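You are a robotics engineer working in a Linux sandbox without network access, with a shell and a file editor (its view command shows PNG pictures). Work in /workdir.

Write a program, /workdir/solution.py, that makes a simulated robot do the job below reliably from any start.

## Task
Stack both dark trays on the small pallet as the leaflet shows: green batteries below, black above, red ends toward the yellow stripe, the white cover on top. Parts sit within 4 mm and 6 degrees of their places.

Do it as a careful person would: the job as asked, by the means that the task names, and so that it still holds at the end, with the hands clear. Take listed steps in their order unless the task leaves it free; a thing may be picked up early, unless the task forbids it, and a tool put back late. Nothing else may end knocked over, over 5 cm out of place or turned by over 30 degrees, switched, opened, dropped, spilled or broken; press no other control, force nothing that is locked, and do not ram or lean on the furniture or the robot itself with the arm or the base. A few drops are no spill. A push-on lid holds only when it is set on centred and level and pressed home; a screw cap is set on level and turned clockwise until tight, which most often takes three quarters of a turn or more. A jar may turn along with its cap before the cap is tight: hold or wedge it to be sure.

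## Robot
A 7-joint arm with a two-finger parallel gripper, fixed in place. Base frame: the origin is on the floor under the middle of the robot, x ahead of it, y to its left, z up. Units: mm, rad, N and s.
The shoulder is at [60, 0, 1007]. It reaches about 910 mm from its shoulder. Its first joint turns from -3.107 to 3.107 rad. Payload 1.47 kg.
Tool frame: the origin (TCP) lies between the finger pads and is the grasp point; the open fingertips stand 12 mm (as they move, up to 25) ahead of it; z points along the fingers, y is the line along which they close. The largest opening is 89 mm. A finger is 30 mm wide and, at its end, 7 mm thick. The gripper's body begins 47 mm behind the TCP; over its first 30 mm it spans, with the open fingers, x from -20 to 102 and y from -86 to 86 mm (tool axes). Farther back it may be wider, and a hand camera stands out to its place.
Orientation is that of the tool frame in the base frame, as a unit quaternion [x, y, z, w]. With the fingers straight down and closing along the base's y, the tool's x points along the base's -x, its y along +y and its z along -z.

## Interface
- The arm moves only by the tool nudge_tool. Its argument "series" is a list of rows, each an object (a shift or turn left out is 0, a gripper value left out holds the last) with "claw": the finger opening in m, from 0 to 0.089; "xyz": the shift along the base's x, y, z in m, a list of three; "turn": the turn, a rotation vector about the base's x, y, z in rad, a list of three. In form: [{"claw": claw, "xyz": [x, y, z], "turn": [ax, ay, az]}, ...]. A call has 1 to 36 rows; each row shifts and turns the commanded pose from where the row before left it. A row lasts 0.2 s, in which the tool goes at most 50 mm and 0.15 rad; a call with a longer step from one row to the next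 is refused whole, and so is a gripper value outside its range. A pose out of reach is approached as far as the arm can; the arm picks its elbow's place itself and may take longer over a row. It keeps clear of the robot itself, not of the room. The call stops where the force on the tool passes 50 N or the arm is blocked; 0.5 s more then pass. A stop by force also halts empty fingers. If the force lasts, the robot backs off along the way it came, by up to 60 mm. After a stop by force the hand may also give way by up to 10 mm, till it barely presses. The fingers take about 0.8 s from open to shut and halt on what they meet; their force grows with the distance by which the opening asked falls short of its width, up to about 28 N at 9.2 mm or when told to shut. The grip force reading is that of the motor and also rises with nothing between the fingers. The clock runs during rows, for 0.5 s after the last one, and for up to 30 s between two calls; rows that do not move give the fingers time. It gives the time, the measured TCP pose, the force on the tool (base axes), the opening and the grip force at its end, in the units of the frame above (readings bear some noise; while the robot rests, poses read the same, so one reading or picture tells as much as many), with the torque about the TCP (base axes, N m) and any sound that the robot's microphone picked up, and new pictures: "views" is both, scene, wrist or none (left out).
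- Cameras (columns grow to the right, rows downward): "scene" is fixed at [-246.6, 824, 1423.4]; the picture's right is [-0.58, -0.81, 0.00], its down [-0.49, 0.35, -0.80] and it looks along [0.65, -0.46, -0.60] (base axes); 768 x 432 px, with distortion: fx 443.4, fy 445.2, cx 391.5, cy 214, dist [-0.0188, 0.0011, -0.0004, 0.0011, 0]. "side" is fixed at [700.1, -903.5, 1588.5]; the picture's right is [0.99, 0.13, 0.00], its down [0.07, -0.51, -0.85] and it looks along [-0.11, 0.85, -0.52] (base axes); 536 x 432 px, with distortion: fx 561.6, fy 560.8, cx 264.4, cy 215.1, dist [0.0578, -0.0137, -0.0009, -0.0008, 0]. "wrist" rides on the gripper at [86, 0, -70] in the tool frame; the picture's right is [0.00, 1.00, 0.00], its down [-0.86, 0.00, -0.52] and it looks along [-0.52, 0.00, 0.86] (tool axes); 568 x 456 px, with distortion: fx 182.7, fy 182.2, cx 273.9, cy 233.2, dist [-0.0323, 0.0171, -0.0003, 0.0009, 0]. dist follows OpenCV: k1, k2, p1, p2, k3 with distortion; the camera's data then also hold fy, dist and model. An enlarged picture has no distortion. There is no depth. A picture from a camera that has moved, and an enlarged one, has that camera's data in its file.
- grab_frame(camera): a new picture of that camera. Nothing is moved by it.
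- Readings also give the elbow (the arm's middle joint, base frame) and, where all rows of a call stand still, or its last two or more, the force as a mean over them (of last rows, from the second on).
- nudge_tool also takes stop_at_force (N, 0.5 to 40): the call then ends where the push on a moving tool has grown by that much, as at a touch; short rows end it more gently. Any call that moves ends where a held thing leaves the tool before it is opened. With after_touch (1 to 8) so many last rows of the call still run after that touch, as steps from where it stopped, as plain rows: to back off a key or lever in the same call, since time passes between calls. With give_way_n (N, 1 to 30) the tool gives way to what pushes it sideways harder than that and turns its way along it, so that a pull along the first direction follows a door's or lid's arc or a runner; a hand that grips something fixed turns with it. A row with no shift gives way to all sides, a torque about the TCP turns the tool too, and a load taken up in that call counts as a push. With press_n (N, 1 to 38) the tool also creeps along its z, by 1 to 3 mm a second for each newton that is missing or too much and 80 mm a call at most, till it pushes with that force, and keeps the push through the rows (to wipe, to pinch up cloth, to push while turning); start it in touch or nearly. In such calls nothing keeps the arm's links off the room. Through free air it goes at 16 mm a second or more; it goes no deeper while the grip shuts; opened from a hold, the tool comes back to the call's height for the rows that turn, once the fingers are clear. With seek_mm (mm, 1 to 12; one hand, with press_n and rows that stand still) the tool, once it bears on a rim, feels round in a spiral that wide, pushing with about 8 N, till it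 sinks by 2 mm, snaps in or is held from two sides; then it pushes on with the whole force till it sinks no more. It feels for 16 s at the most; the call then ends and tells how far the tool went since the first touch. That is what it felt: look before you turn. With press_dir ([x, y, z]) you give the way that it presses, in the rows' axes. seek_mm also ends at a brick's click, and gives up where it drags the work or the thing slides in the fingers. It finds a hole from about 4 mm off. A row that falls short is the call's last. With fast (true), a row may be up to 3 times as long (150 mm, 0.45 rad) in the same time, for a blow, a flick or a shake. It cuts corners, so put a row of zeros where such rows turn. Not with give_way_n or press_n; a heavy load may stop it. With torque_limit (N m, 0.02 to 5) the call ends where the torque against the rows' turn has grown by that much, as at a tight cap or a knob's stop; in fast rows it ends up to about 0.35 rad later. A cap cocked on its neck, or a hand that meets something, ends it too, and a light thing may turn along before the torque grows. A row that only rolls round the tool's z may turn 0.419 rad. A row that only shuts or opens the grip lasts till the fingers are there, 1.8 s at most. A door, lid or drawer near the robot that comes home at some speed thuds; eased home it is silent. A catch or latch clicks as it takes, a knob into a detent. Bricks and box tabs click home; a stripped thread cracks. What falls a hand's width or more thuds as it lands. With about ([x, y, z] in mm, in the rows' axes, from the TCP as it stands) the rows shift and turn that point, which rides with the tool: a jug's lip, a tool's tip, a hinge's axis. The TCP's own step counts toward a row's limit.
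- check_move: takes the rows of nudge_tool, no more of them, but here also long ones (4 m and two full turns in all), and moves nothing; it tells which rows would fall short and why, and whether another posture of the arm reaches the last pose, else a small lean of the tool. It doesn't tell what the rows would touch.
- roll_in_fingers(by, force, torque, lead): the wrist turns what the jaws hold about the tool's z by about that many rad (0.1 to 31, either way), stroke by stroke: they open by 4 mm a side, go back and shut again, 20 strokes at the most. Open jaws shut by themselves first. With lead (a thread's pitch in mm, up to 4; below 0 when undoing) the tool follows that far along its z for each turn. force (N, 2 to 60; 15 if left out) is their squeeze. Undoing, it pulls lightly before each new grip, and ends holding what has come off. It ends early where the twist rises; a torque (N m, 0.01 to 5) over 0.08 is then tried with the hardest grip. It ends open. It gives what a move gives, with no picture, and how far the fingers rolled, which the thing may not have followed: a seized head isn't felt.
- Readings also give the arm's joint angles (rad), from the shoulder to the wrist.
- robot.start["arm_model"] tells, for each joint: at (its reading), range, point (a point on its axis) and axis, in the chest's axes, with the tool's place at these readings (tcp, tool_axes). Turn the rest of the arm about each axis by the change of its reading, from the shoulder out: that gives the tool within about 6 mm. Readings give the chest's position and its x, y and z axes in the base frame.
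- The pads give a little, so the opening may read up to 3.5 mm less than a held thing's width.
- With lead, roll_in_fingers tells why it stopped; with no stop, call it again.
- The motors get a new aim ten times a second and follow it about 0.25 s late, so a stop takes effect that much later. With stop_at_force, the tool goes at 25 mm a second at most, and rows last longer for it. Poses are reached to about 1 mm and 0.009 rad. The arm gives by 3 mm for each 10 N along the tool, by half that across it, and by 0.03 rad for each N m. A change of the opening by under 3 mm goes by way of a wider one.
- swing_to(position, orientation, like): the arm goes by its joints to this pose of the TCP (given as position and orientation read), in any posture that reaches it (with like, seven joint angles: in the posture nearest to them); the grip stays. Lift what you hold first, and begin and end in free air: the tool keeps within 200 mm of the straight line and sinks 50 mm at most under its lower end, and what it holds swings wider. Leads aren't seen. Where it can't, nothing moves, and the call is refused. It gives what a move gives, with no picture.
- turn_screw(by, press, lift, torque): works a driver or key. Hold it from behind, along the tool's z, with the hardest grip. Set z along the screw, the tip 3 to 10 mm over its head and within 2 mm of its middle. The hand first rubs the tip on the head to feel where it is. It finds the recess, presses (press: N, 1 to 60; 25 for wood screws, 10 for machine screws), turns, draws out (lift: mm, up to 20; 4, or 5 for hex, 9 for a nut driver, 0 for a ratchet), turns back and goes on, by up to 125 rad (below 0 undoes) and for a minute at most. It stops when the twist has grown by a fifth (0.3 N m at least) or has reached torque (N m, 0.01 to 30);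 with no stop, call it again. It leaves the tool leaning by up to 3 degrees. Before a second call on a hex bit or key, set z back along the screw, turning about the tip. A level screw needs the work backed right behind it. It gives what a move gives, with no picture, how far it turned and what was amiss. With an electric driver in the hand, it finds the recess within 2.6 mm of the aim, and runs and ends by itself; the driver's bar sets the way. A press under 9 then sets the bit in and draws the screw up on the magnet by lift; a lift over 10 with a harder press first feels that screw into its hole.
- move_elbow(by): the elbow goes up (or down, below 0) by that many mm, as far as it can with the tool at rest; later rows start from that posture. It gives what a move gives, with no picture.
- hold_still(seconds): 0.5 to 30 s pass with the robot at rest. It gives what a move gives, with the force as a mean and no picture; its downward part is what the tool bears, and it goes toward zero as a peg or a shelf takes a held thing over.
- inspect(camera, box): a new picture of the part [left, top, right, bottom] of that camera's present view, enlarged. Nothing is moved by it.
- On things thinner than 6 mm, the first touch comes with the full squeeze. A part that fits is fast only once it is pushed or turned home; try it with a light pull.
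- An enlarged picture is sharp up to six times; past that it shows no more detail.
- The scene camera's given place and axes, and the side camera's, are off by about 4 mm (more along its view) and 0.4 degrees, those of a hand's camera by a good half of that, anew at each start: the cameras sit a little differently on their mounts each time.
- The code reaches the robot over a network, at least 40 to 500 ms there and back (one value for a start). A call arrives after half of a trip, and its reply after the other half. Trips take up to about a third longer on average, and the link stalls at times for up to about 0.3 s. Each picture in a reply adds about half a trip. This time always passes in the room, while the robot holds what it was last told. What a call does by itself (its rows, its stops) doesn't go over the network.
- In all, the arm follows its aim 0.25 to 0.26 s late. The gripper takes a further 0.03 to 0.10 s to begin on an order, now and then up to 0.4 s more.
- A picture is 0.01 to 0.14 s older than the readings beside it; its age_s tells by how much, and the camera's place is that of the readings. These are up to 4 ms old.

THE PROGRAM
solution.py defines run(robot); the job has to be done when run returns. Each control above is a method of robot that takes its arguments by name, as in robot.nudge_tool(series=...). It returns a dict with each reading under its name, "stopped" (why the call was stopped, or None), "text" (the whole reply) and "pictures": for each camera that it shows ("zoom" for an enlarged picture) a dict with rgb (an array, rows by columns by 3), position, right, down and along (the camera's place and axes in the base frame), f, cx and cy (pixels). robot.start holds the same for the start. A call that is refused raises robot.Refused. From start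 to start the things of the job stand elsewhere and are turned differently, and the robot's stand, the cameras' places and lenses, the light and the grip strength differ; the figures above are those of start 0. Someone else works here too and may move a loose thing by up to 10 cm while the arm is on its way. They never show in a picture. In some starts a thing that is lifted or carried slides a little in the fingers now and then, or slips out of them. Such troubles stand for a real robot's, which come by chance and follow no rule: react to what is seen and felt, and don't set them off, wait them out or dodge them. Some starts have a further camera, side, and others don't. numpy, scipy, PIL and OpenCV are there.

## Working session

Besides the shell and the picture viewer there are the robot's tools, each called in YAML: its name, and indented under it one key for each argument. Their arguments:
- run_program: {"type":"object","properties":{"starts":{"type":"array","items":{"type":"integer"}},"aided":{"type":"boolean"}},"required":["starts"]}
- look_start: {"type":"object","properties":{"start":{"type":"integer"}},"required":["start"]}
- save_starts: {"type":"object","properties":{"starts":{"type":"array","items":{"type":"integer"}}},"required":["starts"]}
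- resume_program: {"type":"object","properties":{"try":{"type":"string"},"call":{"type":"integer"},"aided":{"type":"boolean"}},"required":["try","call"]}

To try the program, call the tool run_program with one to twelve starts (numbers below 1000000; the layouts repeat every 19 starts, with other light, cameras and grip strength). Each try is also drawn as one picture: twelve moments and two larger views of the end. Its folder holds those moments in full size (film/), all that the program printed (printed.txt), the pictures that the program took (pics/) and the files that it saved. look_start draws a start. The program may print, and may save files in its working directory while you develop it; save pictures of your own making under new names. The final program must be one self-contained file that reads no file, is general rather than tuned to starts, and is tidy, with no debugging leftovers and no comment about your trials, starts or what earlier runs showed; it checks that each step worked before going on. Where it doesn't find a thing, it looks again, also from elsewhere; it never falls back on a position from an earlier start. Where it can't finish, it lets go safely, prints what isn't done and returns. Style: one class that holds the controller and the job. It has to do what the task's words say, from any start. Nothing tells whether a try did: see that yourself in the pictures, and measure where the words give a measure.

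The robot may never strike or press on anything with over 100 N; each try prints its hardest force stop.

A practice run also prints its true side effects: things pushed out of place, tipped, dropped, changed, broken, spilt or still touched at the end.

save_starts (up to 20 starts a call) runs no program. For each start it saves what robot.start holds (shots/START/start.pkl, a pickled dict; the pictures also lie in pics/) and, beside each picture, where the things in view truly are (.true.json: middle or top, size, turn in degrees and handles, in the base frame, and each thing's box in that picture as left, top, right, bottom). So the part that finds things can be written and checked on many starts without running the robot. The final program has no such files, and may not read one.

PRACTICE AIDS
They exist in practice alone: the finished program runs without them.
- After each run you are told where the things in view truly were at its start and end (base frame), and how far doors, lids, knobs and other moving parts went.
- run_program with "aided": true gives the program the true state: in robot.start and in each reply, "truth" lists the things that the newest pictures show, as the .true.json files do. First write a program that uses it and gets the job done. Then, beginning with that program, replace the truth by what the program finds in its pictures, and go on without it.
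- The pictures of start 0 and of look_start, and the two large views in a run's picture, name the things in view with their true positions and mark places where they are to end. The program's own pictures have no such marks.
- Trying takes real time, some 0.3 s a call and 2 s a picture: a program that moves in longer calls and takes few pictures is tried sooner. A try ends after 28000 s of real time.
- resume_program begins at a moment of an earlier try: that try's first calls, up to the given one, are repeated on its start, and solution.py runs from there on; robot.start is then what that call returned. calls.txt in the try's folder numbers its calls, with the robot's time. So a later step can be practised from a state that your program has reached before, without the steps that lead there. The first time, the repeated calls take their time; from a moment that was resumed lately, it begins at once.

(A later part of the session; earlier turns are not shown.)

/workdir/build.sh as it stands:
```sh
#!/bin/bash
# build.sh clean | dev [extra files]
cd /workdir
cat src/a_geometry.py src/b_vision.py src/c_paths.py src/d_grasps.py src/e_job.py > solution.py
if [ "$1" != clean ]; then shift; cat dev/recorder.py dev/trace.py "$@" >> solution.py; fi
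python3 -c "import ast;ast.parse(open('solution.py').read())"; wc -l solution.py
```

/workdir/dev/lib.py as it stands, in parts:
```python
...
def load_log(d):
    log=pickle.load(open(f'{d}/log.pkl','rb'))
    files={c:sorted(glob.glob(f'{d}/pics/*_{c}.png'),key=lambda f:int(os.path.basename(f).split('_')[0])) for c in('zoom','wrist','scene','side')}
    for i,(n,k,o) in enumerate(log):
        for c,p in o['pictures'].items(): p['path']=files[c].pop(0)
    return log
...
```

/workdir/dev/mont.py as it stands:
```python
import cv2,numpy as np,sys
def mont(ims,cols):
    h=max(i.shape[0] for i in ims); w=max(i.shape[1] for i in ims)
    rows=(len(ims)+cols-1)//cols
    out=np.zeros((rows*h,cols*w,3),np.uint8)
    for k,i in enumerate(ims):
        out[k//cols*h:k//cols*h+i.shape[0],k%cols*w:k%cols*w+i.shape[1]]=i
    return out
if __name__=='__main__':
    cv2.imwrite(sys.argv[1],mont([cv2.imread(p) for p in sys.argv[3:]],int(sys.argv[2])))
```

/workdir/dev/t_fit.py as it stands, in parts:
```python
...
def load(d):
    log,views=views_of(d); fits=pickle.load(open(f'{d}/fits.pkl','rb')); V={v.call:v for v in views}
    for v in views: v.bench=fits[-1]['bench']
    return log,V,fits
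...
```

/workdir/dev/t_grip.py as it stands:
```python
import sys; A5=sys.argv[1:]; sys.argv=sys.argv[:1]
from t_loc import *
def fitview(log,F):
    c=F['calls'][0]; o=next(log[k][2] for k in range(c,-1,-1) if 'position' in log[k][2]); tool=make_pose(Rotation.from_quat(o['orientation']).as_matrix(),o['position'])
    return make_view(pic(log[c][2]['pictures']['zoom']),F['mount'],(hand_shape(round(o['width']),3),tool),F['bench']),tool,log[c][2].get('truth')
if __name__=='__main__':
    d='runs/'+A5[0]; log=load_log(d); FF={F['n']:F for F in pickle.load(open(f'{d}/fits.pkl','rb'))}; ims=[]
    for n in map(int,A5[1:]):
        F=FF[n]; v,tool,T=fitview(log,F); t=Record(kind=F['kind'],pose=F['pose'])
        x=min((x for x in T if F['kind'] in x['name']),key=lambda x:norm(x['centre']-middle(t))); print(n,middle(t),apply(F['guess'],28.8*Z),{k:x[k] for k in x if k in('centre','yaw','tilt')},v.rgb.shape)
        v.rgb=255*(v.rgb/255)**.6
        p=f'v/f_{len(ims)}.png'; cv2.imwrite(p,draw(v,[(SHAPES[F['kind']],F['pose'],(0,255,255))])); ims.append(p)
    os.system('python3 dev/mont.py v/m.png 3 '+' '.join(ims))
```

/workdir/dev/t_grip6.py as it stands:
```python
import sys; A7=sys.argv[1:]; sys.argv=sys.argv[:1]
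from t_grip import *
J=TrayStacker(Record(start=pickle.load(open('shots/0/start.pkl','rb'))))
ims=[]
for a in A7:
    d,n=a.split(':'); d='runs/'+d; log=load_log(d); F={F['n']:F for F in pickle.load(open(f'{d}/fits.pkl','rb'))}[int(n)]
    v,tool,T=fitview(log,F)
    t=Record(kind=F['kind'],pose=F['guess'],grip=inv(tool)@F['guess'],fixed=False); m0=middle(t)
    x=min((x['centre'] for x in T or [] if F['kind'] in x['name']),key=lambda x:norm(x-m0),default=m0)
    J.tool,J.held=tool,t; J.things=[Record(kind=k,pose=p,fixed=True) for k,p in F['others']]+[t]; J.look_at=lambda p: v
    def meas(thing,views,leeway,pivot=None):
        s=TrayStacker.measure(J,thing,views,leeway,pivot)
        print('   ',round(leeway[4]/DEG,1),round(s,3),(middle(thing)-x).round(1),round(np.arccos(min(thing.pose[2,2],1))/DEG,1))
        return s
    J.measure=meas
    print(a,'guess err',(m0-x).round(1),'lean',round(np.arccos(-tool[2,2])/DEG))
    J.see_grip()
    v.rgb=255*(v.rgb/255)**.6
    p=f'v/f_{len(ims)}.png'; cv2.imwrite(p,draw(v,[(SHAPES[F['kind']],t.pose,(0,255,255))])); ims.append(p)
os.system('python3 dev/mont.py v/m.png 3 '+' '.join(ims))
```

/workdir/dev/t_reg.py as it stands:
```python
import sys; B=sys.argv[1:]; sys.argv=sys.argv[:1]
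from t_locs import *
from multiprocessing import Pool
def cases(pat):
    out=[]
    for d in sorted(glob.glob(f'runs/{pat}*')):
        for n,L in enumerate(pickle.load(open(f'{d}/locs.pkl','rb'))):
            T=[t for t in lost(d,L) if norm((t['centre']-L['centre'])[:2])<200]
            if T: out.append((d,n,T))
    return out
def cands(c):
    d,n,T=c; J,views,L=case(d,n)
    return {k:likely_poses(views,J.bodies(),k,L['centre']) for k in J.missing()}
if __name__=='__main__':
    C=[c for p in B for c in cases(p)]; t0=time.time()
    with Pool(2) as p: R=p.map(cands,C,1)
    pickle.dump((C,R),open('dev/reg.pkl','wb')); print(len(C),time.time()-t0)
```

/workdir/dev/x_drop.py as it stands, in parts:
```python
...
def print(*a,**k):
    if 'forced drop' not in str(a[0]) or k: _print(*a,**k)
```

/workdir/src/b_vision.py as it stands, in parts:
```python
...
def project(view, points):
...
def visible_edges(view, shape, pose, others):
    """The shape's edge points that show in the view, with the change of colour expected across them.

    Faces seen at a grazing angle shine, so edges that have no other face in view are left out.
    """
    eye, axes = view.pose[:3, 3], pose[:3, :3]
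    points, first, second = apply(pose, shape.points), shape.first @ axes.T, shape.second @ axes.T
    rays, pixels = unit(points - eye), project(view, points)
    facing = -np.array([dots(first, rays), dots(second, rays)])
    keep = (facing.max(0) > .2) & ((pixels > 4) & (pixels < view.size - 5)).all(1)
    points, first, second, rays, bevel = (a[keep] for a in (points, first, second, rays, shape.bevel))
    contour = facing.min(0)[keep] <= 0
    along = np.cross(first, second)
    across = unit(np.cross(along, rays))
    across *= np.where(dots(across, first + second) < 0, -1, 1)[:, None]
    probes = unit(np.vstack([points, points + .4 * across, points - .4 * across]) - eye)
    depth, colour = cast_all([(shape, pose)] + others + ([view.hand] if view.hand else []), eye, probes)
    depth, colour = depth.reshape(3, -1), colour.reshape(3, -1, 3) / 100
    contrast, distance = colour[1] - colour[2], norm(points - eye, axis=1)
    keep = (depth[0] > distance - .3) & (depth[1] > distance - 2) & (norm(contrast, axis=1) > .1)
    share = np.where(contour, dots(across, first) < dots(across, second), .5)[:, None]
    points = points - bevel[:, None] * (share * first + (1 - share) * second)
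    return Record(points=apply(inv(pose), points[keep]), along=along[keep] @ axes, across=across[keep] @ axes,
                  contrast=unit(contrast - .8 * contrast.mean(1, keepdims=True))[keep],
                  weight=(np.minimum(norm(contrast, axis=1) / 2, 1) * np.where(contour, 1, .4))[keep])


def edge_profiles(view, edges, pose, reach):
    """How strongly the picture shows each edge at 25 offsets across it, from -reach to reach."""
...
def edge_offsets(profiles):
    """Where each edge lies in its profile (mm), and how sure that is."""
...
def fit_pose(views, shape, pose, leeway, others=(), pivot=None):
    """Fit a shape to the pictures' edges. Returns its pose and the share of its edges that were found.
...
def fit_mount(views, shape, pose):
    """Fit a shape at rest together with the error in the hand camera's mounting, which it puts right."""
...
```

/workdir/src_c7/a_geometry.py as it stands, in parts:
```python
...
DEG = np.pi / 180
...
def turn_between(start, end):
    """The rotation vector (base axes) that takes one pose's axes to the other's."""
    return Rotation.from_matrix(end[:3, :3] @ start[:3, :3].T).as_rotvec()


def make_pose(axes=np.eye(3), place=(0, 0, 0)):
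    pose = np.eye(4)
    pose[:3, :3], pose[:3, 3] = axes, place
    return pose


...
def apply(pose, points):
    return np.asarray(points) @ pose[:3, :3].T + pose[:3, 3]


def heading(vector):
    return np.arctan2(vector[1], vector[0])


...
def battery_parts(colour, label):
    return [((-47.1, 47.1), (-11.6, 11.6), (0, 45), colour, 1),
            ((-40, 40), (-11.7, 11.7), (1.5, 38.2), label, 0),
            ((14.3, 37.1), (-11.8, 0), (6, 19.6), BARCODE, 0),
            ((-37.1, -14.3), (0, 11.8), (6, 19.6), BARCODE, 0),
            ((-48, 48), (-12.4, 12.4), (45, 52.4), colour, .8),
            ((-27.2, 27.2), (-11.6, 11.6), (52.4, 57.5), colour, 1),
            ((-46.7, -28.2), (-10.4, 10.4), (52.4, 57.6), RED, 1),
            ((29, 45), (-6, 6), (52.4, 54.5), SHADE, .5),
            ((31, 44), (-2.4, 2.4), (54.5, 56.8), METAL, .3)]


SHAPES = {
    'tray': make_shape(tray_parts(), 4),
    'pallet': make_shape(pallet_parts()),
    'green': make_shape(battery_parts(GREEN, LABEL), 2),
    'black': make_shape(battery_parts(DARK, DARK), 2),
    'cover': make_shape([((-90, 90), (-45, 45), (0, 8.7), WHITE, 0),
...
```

```bash
cd /workdir && export OMP_NUM_THREADS=1; cp v/b_vision.bak src/b_vision.py; python3 - <<'E'
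s=open('src/b_vision.py').read()
s=s.replace("""    share = np.where(contour,""","""    contrast -= .6 * contrast.mean(1, keepdims=True)       # a change of hue tells more than one of brightness
    share = np.where(contour,""")
s=s.replace("weight=(np.minimum(norm(contrast, axis=1) / 2, 1) * np.where","weight=(norm(contrast, axis=1) * np.where")
open('src/b_vision.py','w').write(s)
E
python3 dev/t_grip6.py 018_start118:175 017_start35:172; python3 dev/t_all.py pick,grip,check 015 017 > v/both.txt; cat v/both.txt
```

```text
018_start118:175 guess err [0. 0. 0.] lean 45
    15.0 0.446 [-1.5 -2.3 -3.3] 0.4
    0.3 0.516 [-1.5 -2.2 -3.4] 0.2
    5.0 0.849 [-2.5 -3.3  0.2] 4.3
    0.3 0.849 [  1.7   0.7 -12.5] 0.2
    5.0 0.83 [  1.6   0.6 -12.4] 0.4
    0.3 0.809 [  1.6   0.8 -12.9] 0.2
    5.0 0.643 [  1.6   1.  -13.1] 1.2
    0.3 0.877 [  0.9   0.3 -16.8] 0.1
    5.0 0.667 [  2.1   1.1 -14. ] 2.7
017_start35:172 guess err [20.7  0.4 -2. ] lean 52
    15.0 0.94 [-0.9  0.8  2.3] 3.2
    0.3 0.355 [20.2 -0.6 -6.7] 0.6
    5.0 0.321 [19.5 -0.5 -4.7] 3.1
    0.3 0.301 [20.6 -0.6 -7. ] 0.6
    5.0 0.288 [20.8 -0.6 -7.3] 0.7
    0.3 0.254 [ 20.8  -0.7 -11.2] 0.5
    5.0 0.286 [ 21.6  -0.8 -12.5] 1.7
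    0.3 0.291 [ 20.9  -0.8 -15.9] 0.5
    5.0 0.273 [ 22.2  -0.9 -17.7] 2.4
015_start22 111 grip green [1.23, -2.98, 4.99, 0.83, 0.38, 0.0]
015_start22 329 grip green [3.33, 0.24, -0.05, 0.96, 1.07, 90.0]
015_start22 496 pick green [1.03, 0.65, 3.5, 0.77, 0.68, 90.0]
015_start25 255 grip green [3.16, 1.12, 0.4, 0.69, 3.91, 90.0]
015_start30 229 pick black [1.62, 0.89, 4.08, 0.91, 1.54, 90.0]
015_start30 230 grip black [0.63, -0.46, 3.26, 0.92, 1.53, 86.0]
015_start34 96 pick green [0.73, -0.22, 3.33, 0.8, 0.99, 90.0]
015_start34 146 pick green [1.22, 0.28, 3.15, 0.8, 1.05, 90.0]
015_start34 189 grip green [0.25, -2.14, 4.96, 0.84, 0.53, 0.0]
015_start36 127 grip green [2.78, -0.06, 0.05, 0.82, 2.15, 0.0]
017_start20 138 grip green [6.67, 0.85, 0.11, 0.68, 19.82, 91.0]
017_start20 320 grip green [1.62, -1.48, -3.33, 0.91, 1.47, 4.0]
017_start23 96 grip green [1.01, -3.01, 5.55, 0.83, 0.45, 0.0]
017_start25 170 pick green [0.54, 0.89, 5.04, 0.83, 0.61, 90.0]
017_start25 345 grip black [0.84, 2.55, -3.78, 0.88, 1.83, 4.0]
017_start25 349 check black [2.89, 4.02, -6.51, 0.63, 3.83, 9.0]
017_start25 351 pick black [2.42, 3.99, -6.34, 0.77, 2.78, 9.0]
017_start25 357 check black [0.52, -0.49, -4.66, 0.66, 3.41, 9.0]
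017_start28 64 grip green [0.68, -2.77, 4.99, 0.83, 0.83, 0.0]
017_start31 374 grip black [0.41, -2.38, -4.74, 0.94, 1.95, 5.0]
('check', 'black') 85 rms [1.15, 0.58, 0.9] support [0.63, 0.77, 0.85]
('check', 'cover') 19 rms [0.84, 0.27, 0.16] support [0.78, 0.83, 0.91]
('check', 'green') 129 rms [1.0, 0.36, 0.27] support [0.78, 0.82, 0.89]
('check', 'tray') 36 rms [0.92, 0.48, 0.16] support [0.74, 0.76, 0.83]
('grip', 'black') 87 rms [1.02, 0.68, 0.87] support [0.75, 0.85, 0.92]
('grip', 'cover') 19 rms [0.96, 0.64, 0.95] support [0.67, 0.68, 0.79]
('grip', 'green') 130 rms [1.18, 0.78, 1.09] support [0.58, 0.76, 0.96]
('grip', 'tray') 42 rms [0.95, 0.39, 0.45] support [0.56, 0.63, 0.78]
('pick', 'black') 106 rms [1.04, 0.52, 0.82] support [0.77, 0.87, 0.95]
('pick', 'cover') 19 rms [0.9, 0.3, 0.0] support [0.81, 0.85, 0.89]
('pick', 'green') 194 rms [0.97, 0.39, 0.98] support [0.66, 0.79, 0.95]
('pick', 'tray') 49 rms [0.93, 0.38, 0.1] support [0.52, 0.61, 0.78]
```

```bash
cd /workdir && export OMP_NUM_THREADS=1; cat > dev/t_g7.py <<'E'
import sys; A7=sys.argv[1:]; sys.argv=sys.argv[:1]
from t_grip import *
ims=[]
for a in A7:
    d,n=a.split(':'); d='runs/'+d; log=load_log(d); F={F['n']:F for F in pickle.load(open(f'{d}/fits.pkl','rb'))}[int(n)]
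    v,tool,T=fitview(log,F); pose=F['pose']; others=[(SHAPES[k],p) for k,p in F['others']]
    e=visible_edges(v,SHAPES[F['kind']],pose,others); pr=edge_profiles(v,e,pose,1); off,sure=edge_offsets(pr)
    S=3; im=cv2.resize((255*(v.rgb/255)**.6)[:,:,::-1].astype(np.uint8),None,fx=S,fy=S,interpolation=cv2.INTER_CUBIC)
    for p,w,s in zip(project(v,pr.points),e.weight,sure):
        cv2.circle(im,tuple(int(a) for a in np.rint(p*S+1)),1+int(w*6),(0,255,0) if s>.3 else (255,0,255),1)
    ims.append(im[230:1100,650:1050])
cv2.imwrite('v/m.png',np.hstack(ims))
E
python3 dev/t_g7.py 018_start118:176 018_start118:179 018_start118:181
```

```text
(no output)
```

View /workdir/v/m.png

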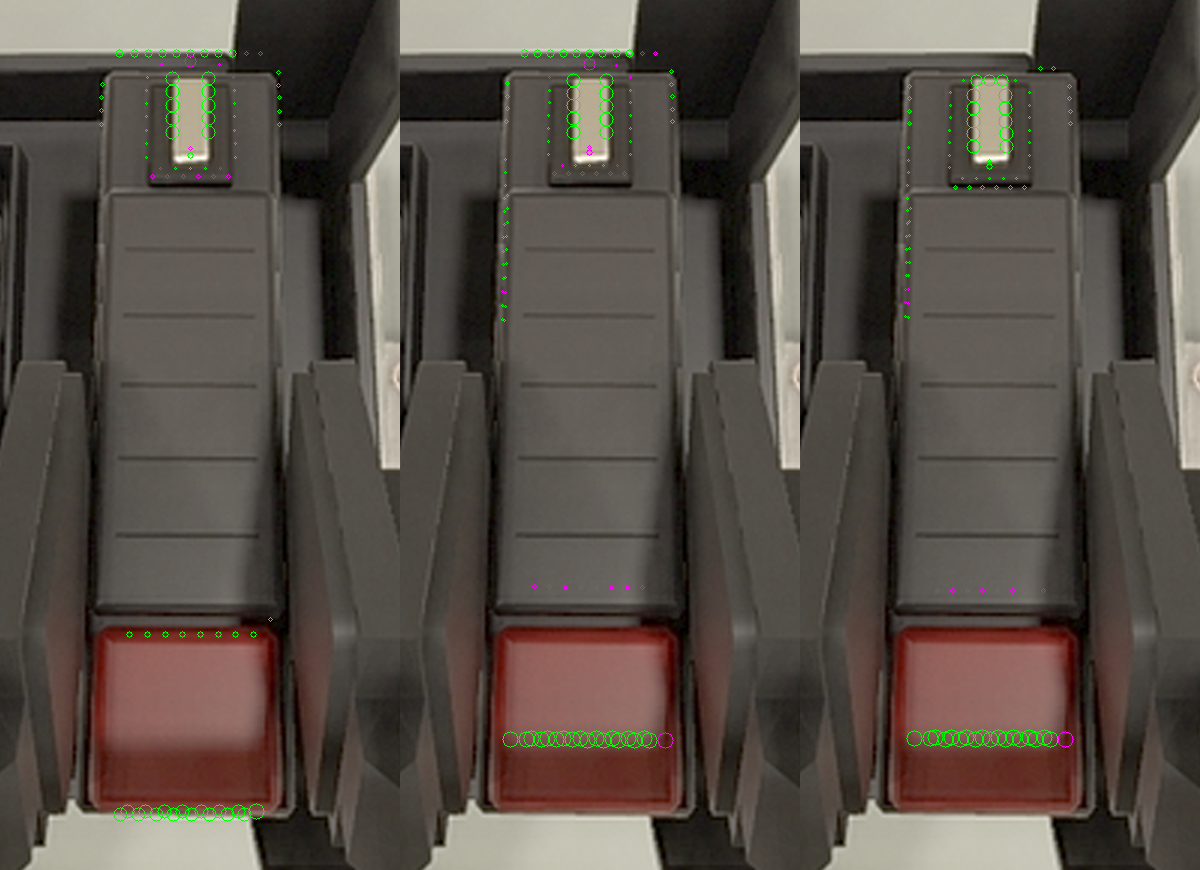

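```bash
cd /workdir && export OMP_NUM_THREADS=1; sed -i 's/((-27.2, 27.2), (-11.6, 11.6), (52.4, 57.5), colour, 1)/((-28.2, 27.2), (-11.6, 11.6), (52.4, 57.5), colour, 1)/' src/a_geometry.py; cp src/b_vision.py v/b_vision.hue; python3 dev/t_grip6.py 018_start118:175; python3 dev/t_all.py pick,grip,check 015 017 > v/both.txt; cat v/both.txt
```

```text
018_start118:175 guess err [0. 0. 0.] lean 45
    15.0 0.525 [-1.4 -2.1 -3.8] 2.1
    0.3 0.729 [-1.7 -2.5 -2.6] 0.2
    5.0 0.902 [-2.5 -3.3 -0. ] 3.5
    0.3 0.678 [  1.7   0.7 -12.5] 0.2
    5.0 0.68 [  1.5   0.7 -12.3] 0.6
    0.3 0.645 [  1.7   0.7 -12.9] 0.2
    5.0 0.573 [  1.8   0.9 -13.2] 1.3
    0.3 0.681 [  0.9   0.3 -16.8] 0.1
    5.0 0.574 [  2.1   1.1 -14. ] 2.7
015_start22 111 grip green [1.23, -2.98, 4.99, 0.83, 0.38, 0.0]
015_start22 329 grip green [3.33, 0.24, -0.05, 0.96, 1.07, 90.0]
015_start22 496 pick green [1.02, 0.64, 3.5, 0.79, 0.68, 90.0]
015_start25 255 grip green [2.67, 0.89, 0.34, 0.69, 3.91, 90.0]
015_start30 229 pick black [1.64, 0.88, 4.08, 0.93, 1.54, 90.0]
015_start30 230 grip black [0.63, -0.45, 3.26, 0.92, 1.53, 86.0]
015_start34 96 pick green [0.73, -0.23, 3.33, 0.8, 0.99, 90.0]
015_start34 146 pick green [1.21, 0.27, 3.15, 0.8, 1.05, 90.0]
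015_start34 189 grip green [0.25, -2.14, 4.96, 0.84, 0.53, 0.0]
015_start36 127 grip green [2.78, -0.06, 0.05, 0.82, 2.15, 0.0]
017_start20 138 grip green [4.58, 0.75, 0.06, 0.66, 19.82, 91.0]
017_start20 320 grip green [1.57, -1.54, -3.29, 0.98, 1.47, 4.0]
017_start23 96 grip green [1.01, -3.01, 5.55, 0.83, 0.45, 0.0]
017_start25 170 pick green [0.54, 0.89, 5.04, 0.83, 0.61, 90.0]
017_start25 349 check black [2.46, 3.41, -5.74, 0.61, 3.83, 9.0]
017_start25 351 pick black [3.69, 3.94, -6.34, 0.74, 2.78, 9.0]
017_start25 357 check black [0.98, -1.68, -3.51, 0.64, 3.41, 9.0]
017_start28 64 grip green [0.68, -2.77, 4.99, 0.83, 0.83, 0.0]
('check', 'black') 85 rms [1.03, 0.56, 0.76] support [0.61, 0.82, 0.88]
('check', 'cover') 19 rms [0.84, 0.27, 0.16] support [0.78, 0.83, 0.91]
('check', 'green') 129 rms [0.95, 0.36, 0.26] support [0.78, 0.82, 0.88]
('check', 'tray') 36 rms [0.92, 0.48, 0.16] support [0.74, 0.76, 0.83]
('grip', 'black') 87 rms [1.0, 0.69, 0.61] support [0.74, 0.87, 0.92]
('grip', 'cover') 19 rms [0.96, 0.64, 0.95] support [0.67, 0.68, 0.79]
('grip', 'green') 130 rms [1.09, 0.72, 1.1] support [0.58, 0.76, 0.95]
('grip', 'tray') 42 rms [0.95, 0.39, 0.45] support [0.56, 0.63, 0.78]
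('pick', 'black') 106 rms [1.08, 0.51, 0.82] support [0.74, 0.88, 0.95]
('pick', 'cover') 19 rms [0.9, 0.3, 0.0] support [0.81, 0.85, 0.89]
('pick', 'green') 194 rms [0.96, 0.38, 0.98] support [0.66, 0.79, 0.93]
('pick', 'tray') 49 rms [0.93, 0.38, 0.1] support [0.52, 0.61, 0.78]
```

```bash
cd /workdir && export OMP_NUM_THREADS=1; cp v/b_vision.bak src/b_vision.py; python3 dev/t_grip6.py 018_start118:175; python3 dev/t_all.py pick,grip,check 015 017 > v/plain.txt; cat v/plain.txt
```

```text
018_start118:175 guess err [0. 0. 0.] lean 45
    15.0 0.557 [  3.3   2.6 -15.3] 8.0
    0.3 0.67 [-0.9 -1.6 -5. ] 0.2
    5.0 0.843 [-2.5 -3.3 -0.1] 3.4
    0.3 0.729 [  1.6   0.6 -12.3] 0.2
    5.0 0.723 [  1.5   0.5 -12.2] 0.5
    0.3 0.733 [  1.4   0.8 -12.7] 0.1
    5.0 0.62 [  1.7   0.8 -13. ] 1.2
    0.3 0.731 [  1.    0.1 -16.7] 0.2
    5.0 0.652 [  1.3   0.4 -16.7] 1.1
015_start22 111 grip green [1.15, -2.86, 4.79, 0.86, 0.38, 0.0]
015_start22 329 grip green [3.22, 0.45, -0.07, 0.89, 1.07, 90.0]
015_start22 439 grip green [1.45, -3.88, 4.06, 0.83, 5.78, 1.0]
015_start22 496 pick green [1.04, 0.68, 3.5, 0.76, 0.68, 90.0]
015_start25 255 grip green [3.02, 1.06, 0.37, 0.72, 3.91, 90.0]
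015_start30 229 pick black [1.63, 0.85, 4.08, 0.93, 1.54, 90.0]
015_start30 230 grip black [0.61, -0.47, 3.16, 0.91, 1.53, 86.0]
015_start34 96 pick green [0.75, -0.21, 3.33, 0.78, 0.99, 90.0]
015_start34 146 pick green [1.24, 0.34, 3.15, 0.8, 1.05, 90.0]
017_start20 138 grip green [7.0, 1.54, -0.38, 0.65, 19.82, 91.0]
017_start20 320 grip green [1.56, -1.4, -3.29, 0.96, 1.47, 4.0]
017_start21 130 grip green [1.9, -14.17, -5.6, 0.74, 0.2, 90.0]
017_start25 170 pick green [0.52, 0.96, 5.04, 0.87, 0.61, 90.0]
017_start25 349 check black [2.25, 3.39, -5.88, 0.56, 3.83, 9.0]
017_start25 351 pick black [3.21, 3.97, -6.34, 0.74, 2.78, 9.0]
017_start25 357 check black [1.68, -2.76, -5.22, 0.51, 3.41, 9.0]
017_start28 64 grip green [0.72, -2.69, 4.87, 0.85, 0.83, 0.0]
017_start31 374 grip black [0.39, -2.37, -4.7, 0.89, 1.95, 5.0]
('check', 'black') 85 rms [1.08, 0.61, 0.88] support [0.51, 0.76, 0.84]
('check', 'cover') 19 rms [0.84, 0.27, 0.16] support [0.77, 0.82, 0.9]
('check', 'green') 129 rms [0.98, 0.38, 0.24] support [0.77, 0.8, 0.88]
('check', 'tray') 36 rms [0.92, 0.48, 0.16] support [0.72, 0.74, 0.82]
('grip', 'black') 87 rms [0.96, 0.73, 0.82] support [0.73, 0.83, 0.89]
('grip', 'cover') 19 rms [0.95, 0.62, 0.9] support [0.69, 0.7, 0.81]
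('grip', 'green') 130 rms [1.2, 1.45, 1.08] support [0.63, 0.78, 0.94]
('grip', 'tray') 42 rms [0.96, 0.36, 0.43] support [0.61, 0.65, 0.78]
('pick', 'black') 106 rms [1.07, 0.52, 0.82] support [0.74, 0.85, 0.94]
('pick', 'cover') 19 rms [0.9, 0.3, 0.0] support [0.8, 0.85, 0.89]
('pick', 'green') 194 rms [0.97, 0.39, 0.98] support [0.67, 0.76, 0.92]
('pick', 'tray') 49 rms [0.92, 0.37, 0.1] support [0.53, 0.62, 0.79]
```

```bash
cd /workdir && export OMP_NUM_THREADS=1; cat > dev/t_cal2.py <<'E'
import sys; A9=sys.argv[1:]; sys.argv=sys.argv[:1]
from t_grip import *
from multiprocessing import Pool
import re
def go(d):
    log=load_log(d); F=pickle.load(open(f'{d}/fits.pkl','rb'))[0]; c0=F['calls'][0]
    cs=[c for c,l in enumerate(log) if l[0]=='inspect' and c>c0][:5]; V=[fitview(log,dict(F,calls=[c])) for c in cs]
    _,s=fit_pose([fitview(log,F)[0]],SHAPES['pallet'],F['guess'],F['slack'],pivot=make_pose(place=apply(F['guess'],SHAPES['pallet'].corners.mean(0))))
    pose,mount=fit_mount([v[0] for v in V],SHAPES['pallet'],_); old,m0=pickle.load(open(f'{d}/cal.pkl','rb'))
    yaw=heading(pose[:3,0])/DEG
    return np.r_[s,F['support'],(pose-old)[:3,3],pose[2,3]-740,yaw-45*round(yaw/45),(mount-m0)[:3,3],turn_between(m0,mount)*1000]
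if __name__=='__main__':
    with Pool(2) as p: O=np.array(p.map(go,[d for a in A9 for d in sorted(glob.glob(f'runs/{a}*'))],1))
    np.set_printoptions(precision=2); print('sup,oldsup,dxyz,z,yaw,dmount'); print('mean',O.mean(0)); print('std ',O.std(0)); print('min ',O.min(0)); print('max ',O.max(0))
E
python3 dev/t_cal2.py 014 015 017 018; cp v/b_vision.hue src/b_vision.py; python3 dev/t_cal2.py 014 015 017 018; python3 dev/t_det2.py 015 017
```

```text
sup,oldsup,dxyz,z,yaw,dmount
mean [ 0.96  0.96 -0.    0.01  0.03  0.36 -0.03 -0.01 -0.02 -0.04 -0.08  0.08 -0.16]
std  [0.02 0.02 0.   0.02 0.12 0.38 0.08 0.06 0.1  0.16 0.39 0.32 0.5 ]
min  [ 0.91  0.91 -0.02 -0.02 -0.05 -0.77 -0.2  -0.23 -0.51 -0.51 -1.97 -0.18 -1.64]
max  [0.99 0.99 0.01 0.13 0.42 1.4  0.13 0.04 0.05 0.08 0.21 1.26 0.17]
sup,oldsup,dxyz,z,yaw,dmount
mean [ 0.97  0.96 -0.01 -0.02 -0.04  0.28 -0.05 -0.02  0.01 -0.01 -0.08  0.08  0.02]
std  [0.02 0.02 0.02 0.03 0.11 0.36 0.07 0.07 0.1  0.16 0.4  0.35 0.49]
min  [ 0.93  0.91 -0.05 -0.06 -0.25 -0.79 -0.19 -0.23 -0.42 -0.38 -1.61 -0.48 -1.15]
max  [0.99 0.99 0.02 0.1  0.26 1.24 0.1  0.09 0.17 0.29 0.61 1.27 0.95]
613 sightings 2 bad
[('015_start27', 17, 'cover', 11, np.float64(1.51)), ('017_start27', 17, 'cover', 11, np.float64(1.54))]
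tray 1.69 115
cover 1.65 85
green 1.51 252
black 1.39 161
```

```bash
cd /workdir && export OMP_NUM_THREADS=1; timeout 1500 python3 dev/t_reg2.py
```

```text
Still running in the background as job /tmp/bash_jobs.1000/5e451f32e335 (pid 8768).
```

```bash
cat /tmp/bash_jobs.1000/5e451f32e335/stdout; cd /workdir; cat dev/x_cfg.py dev/x_drop.py
```

```text
015_start22:5 green tilt 90 err 1.5 dtilt 3 score 0.34 sup 0.79
015_start23:0 green tilt 77 err 1.6 dtilt 4 score 0.27 sup 0.82
015_start23:2 green tilt 90 err 1.6 dtilt 3 score 0.30 sup 0.82
015_start28:1 green tilt 180 err 2.4 dtilt -4 score 0.28 sup 0.65
015_start34:2 green tilt 90 err 0.9 dtilt 3 score 0.32 sup 0.78
015_start36:4 green tilt 90 err 0.3 dtilt 3 score 0.45 sup 0.76
017_start20:0 green tilt 74 err 0.8 dtilt 4 score 0.28 sup 0.80
017_start25:3 green tilt 90 err 1.4 dtilt 5 score 0.33 sup 0.81
017_start30:0 tray tilt 83 err 3.5 dtilt 1 score 0.54 sup 0.65
103 of 112 10.894674560853414
SEED=2; MOST=4; TILT=.15; LATE=.85; CHANCE={'green':.45,'black':.6,'tray':.3,'cover':.5}

_follow=TrayStacker.follow; _travel=TrayStacker.travel; _H={'drops':0}
def _tr(self,goal):
    if 'rng' not in _H: _H['rng']=np.random.default_rng(int(abs(np.sum(self.robot.start['position'])*1000))+SEED)
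    _H['on']=bool(self.held) and _H['drops']<MOST and _H['rng'].random()<CHANCE[self.held.kind]
    try: _travel(self,goal)
    finally: _H['on']=False
def _fo(self,poses,**k):
    if not _H.get('on'): return _follow(self,poses,**k)
    _H['on']=False; _H['drops']+=1; g=_H['rng']; n=min(int(g.integers(2,len(poses)+1)),len(poses)); tilt=g.random()<TILT
    if g.random()<LATE: n=max(len(poses)-int(g.integers(1,8)),2)
    head=poses[:n]; tail=poses[n:n+3]
    if tilt:
        a=toward(g.uniform(0,6.3))*g.uniform(12,32)*DEG*(1 if self.held.kind in('green','black') else .2); e=head[-1]
        head=head+straight(e,within_reach(make_pose(turn(a)@e[:3,:3],e[:3,3]+14*Z)),20); tail=[]
    P=[self.tool]+head+tail+(tail or head)[-1:]*2
    rows=[{'xyz':((b[:3,3]-a[:3,3])/1000).tolist(),'turn':turn_between(a,b).tolist()} for a,b in zip(P,P[1:])]
    rows[max(len(head)-(2 if tail else 0),0)]['claw']=min(self.reply['width']+14,89)/1000
    for i in range(0,len(rows),36): self.note(self.robot.nudge_tool(series=rows[i:i+36]))
    _log('## DROP',self.held.kind,f'row {n}/{len(poses)}','tilt' if tilt else '',self.tool[:3,3])
    raise RuntimeError('forced drop')
TrayStacker.travel=_tr; TrayStacker.follow=_fo
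_print=print
def print(*a,**k):
    if 'forced drop' not in str(a[0]) or k: _print(*a,**k)
```

```bash
cd /workdir && export OMP_NUM_THREADS=1; rm -rf src_c7; cp -r src src_c7; ./build.sh dev; awk 'length>120' src/*.py; python3 -c "import solution"; grep -c "_fo\b" solution.py; rm -rf runs/00[2-9]* runs/010*; df -h /workdir | tail -1
```

```text
1665 solution.py
0
/dev/vda        252G  3.8G   78G   5% /
```

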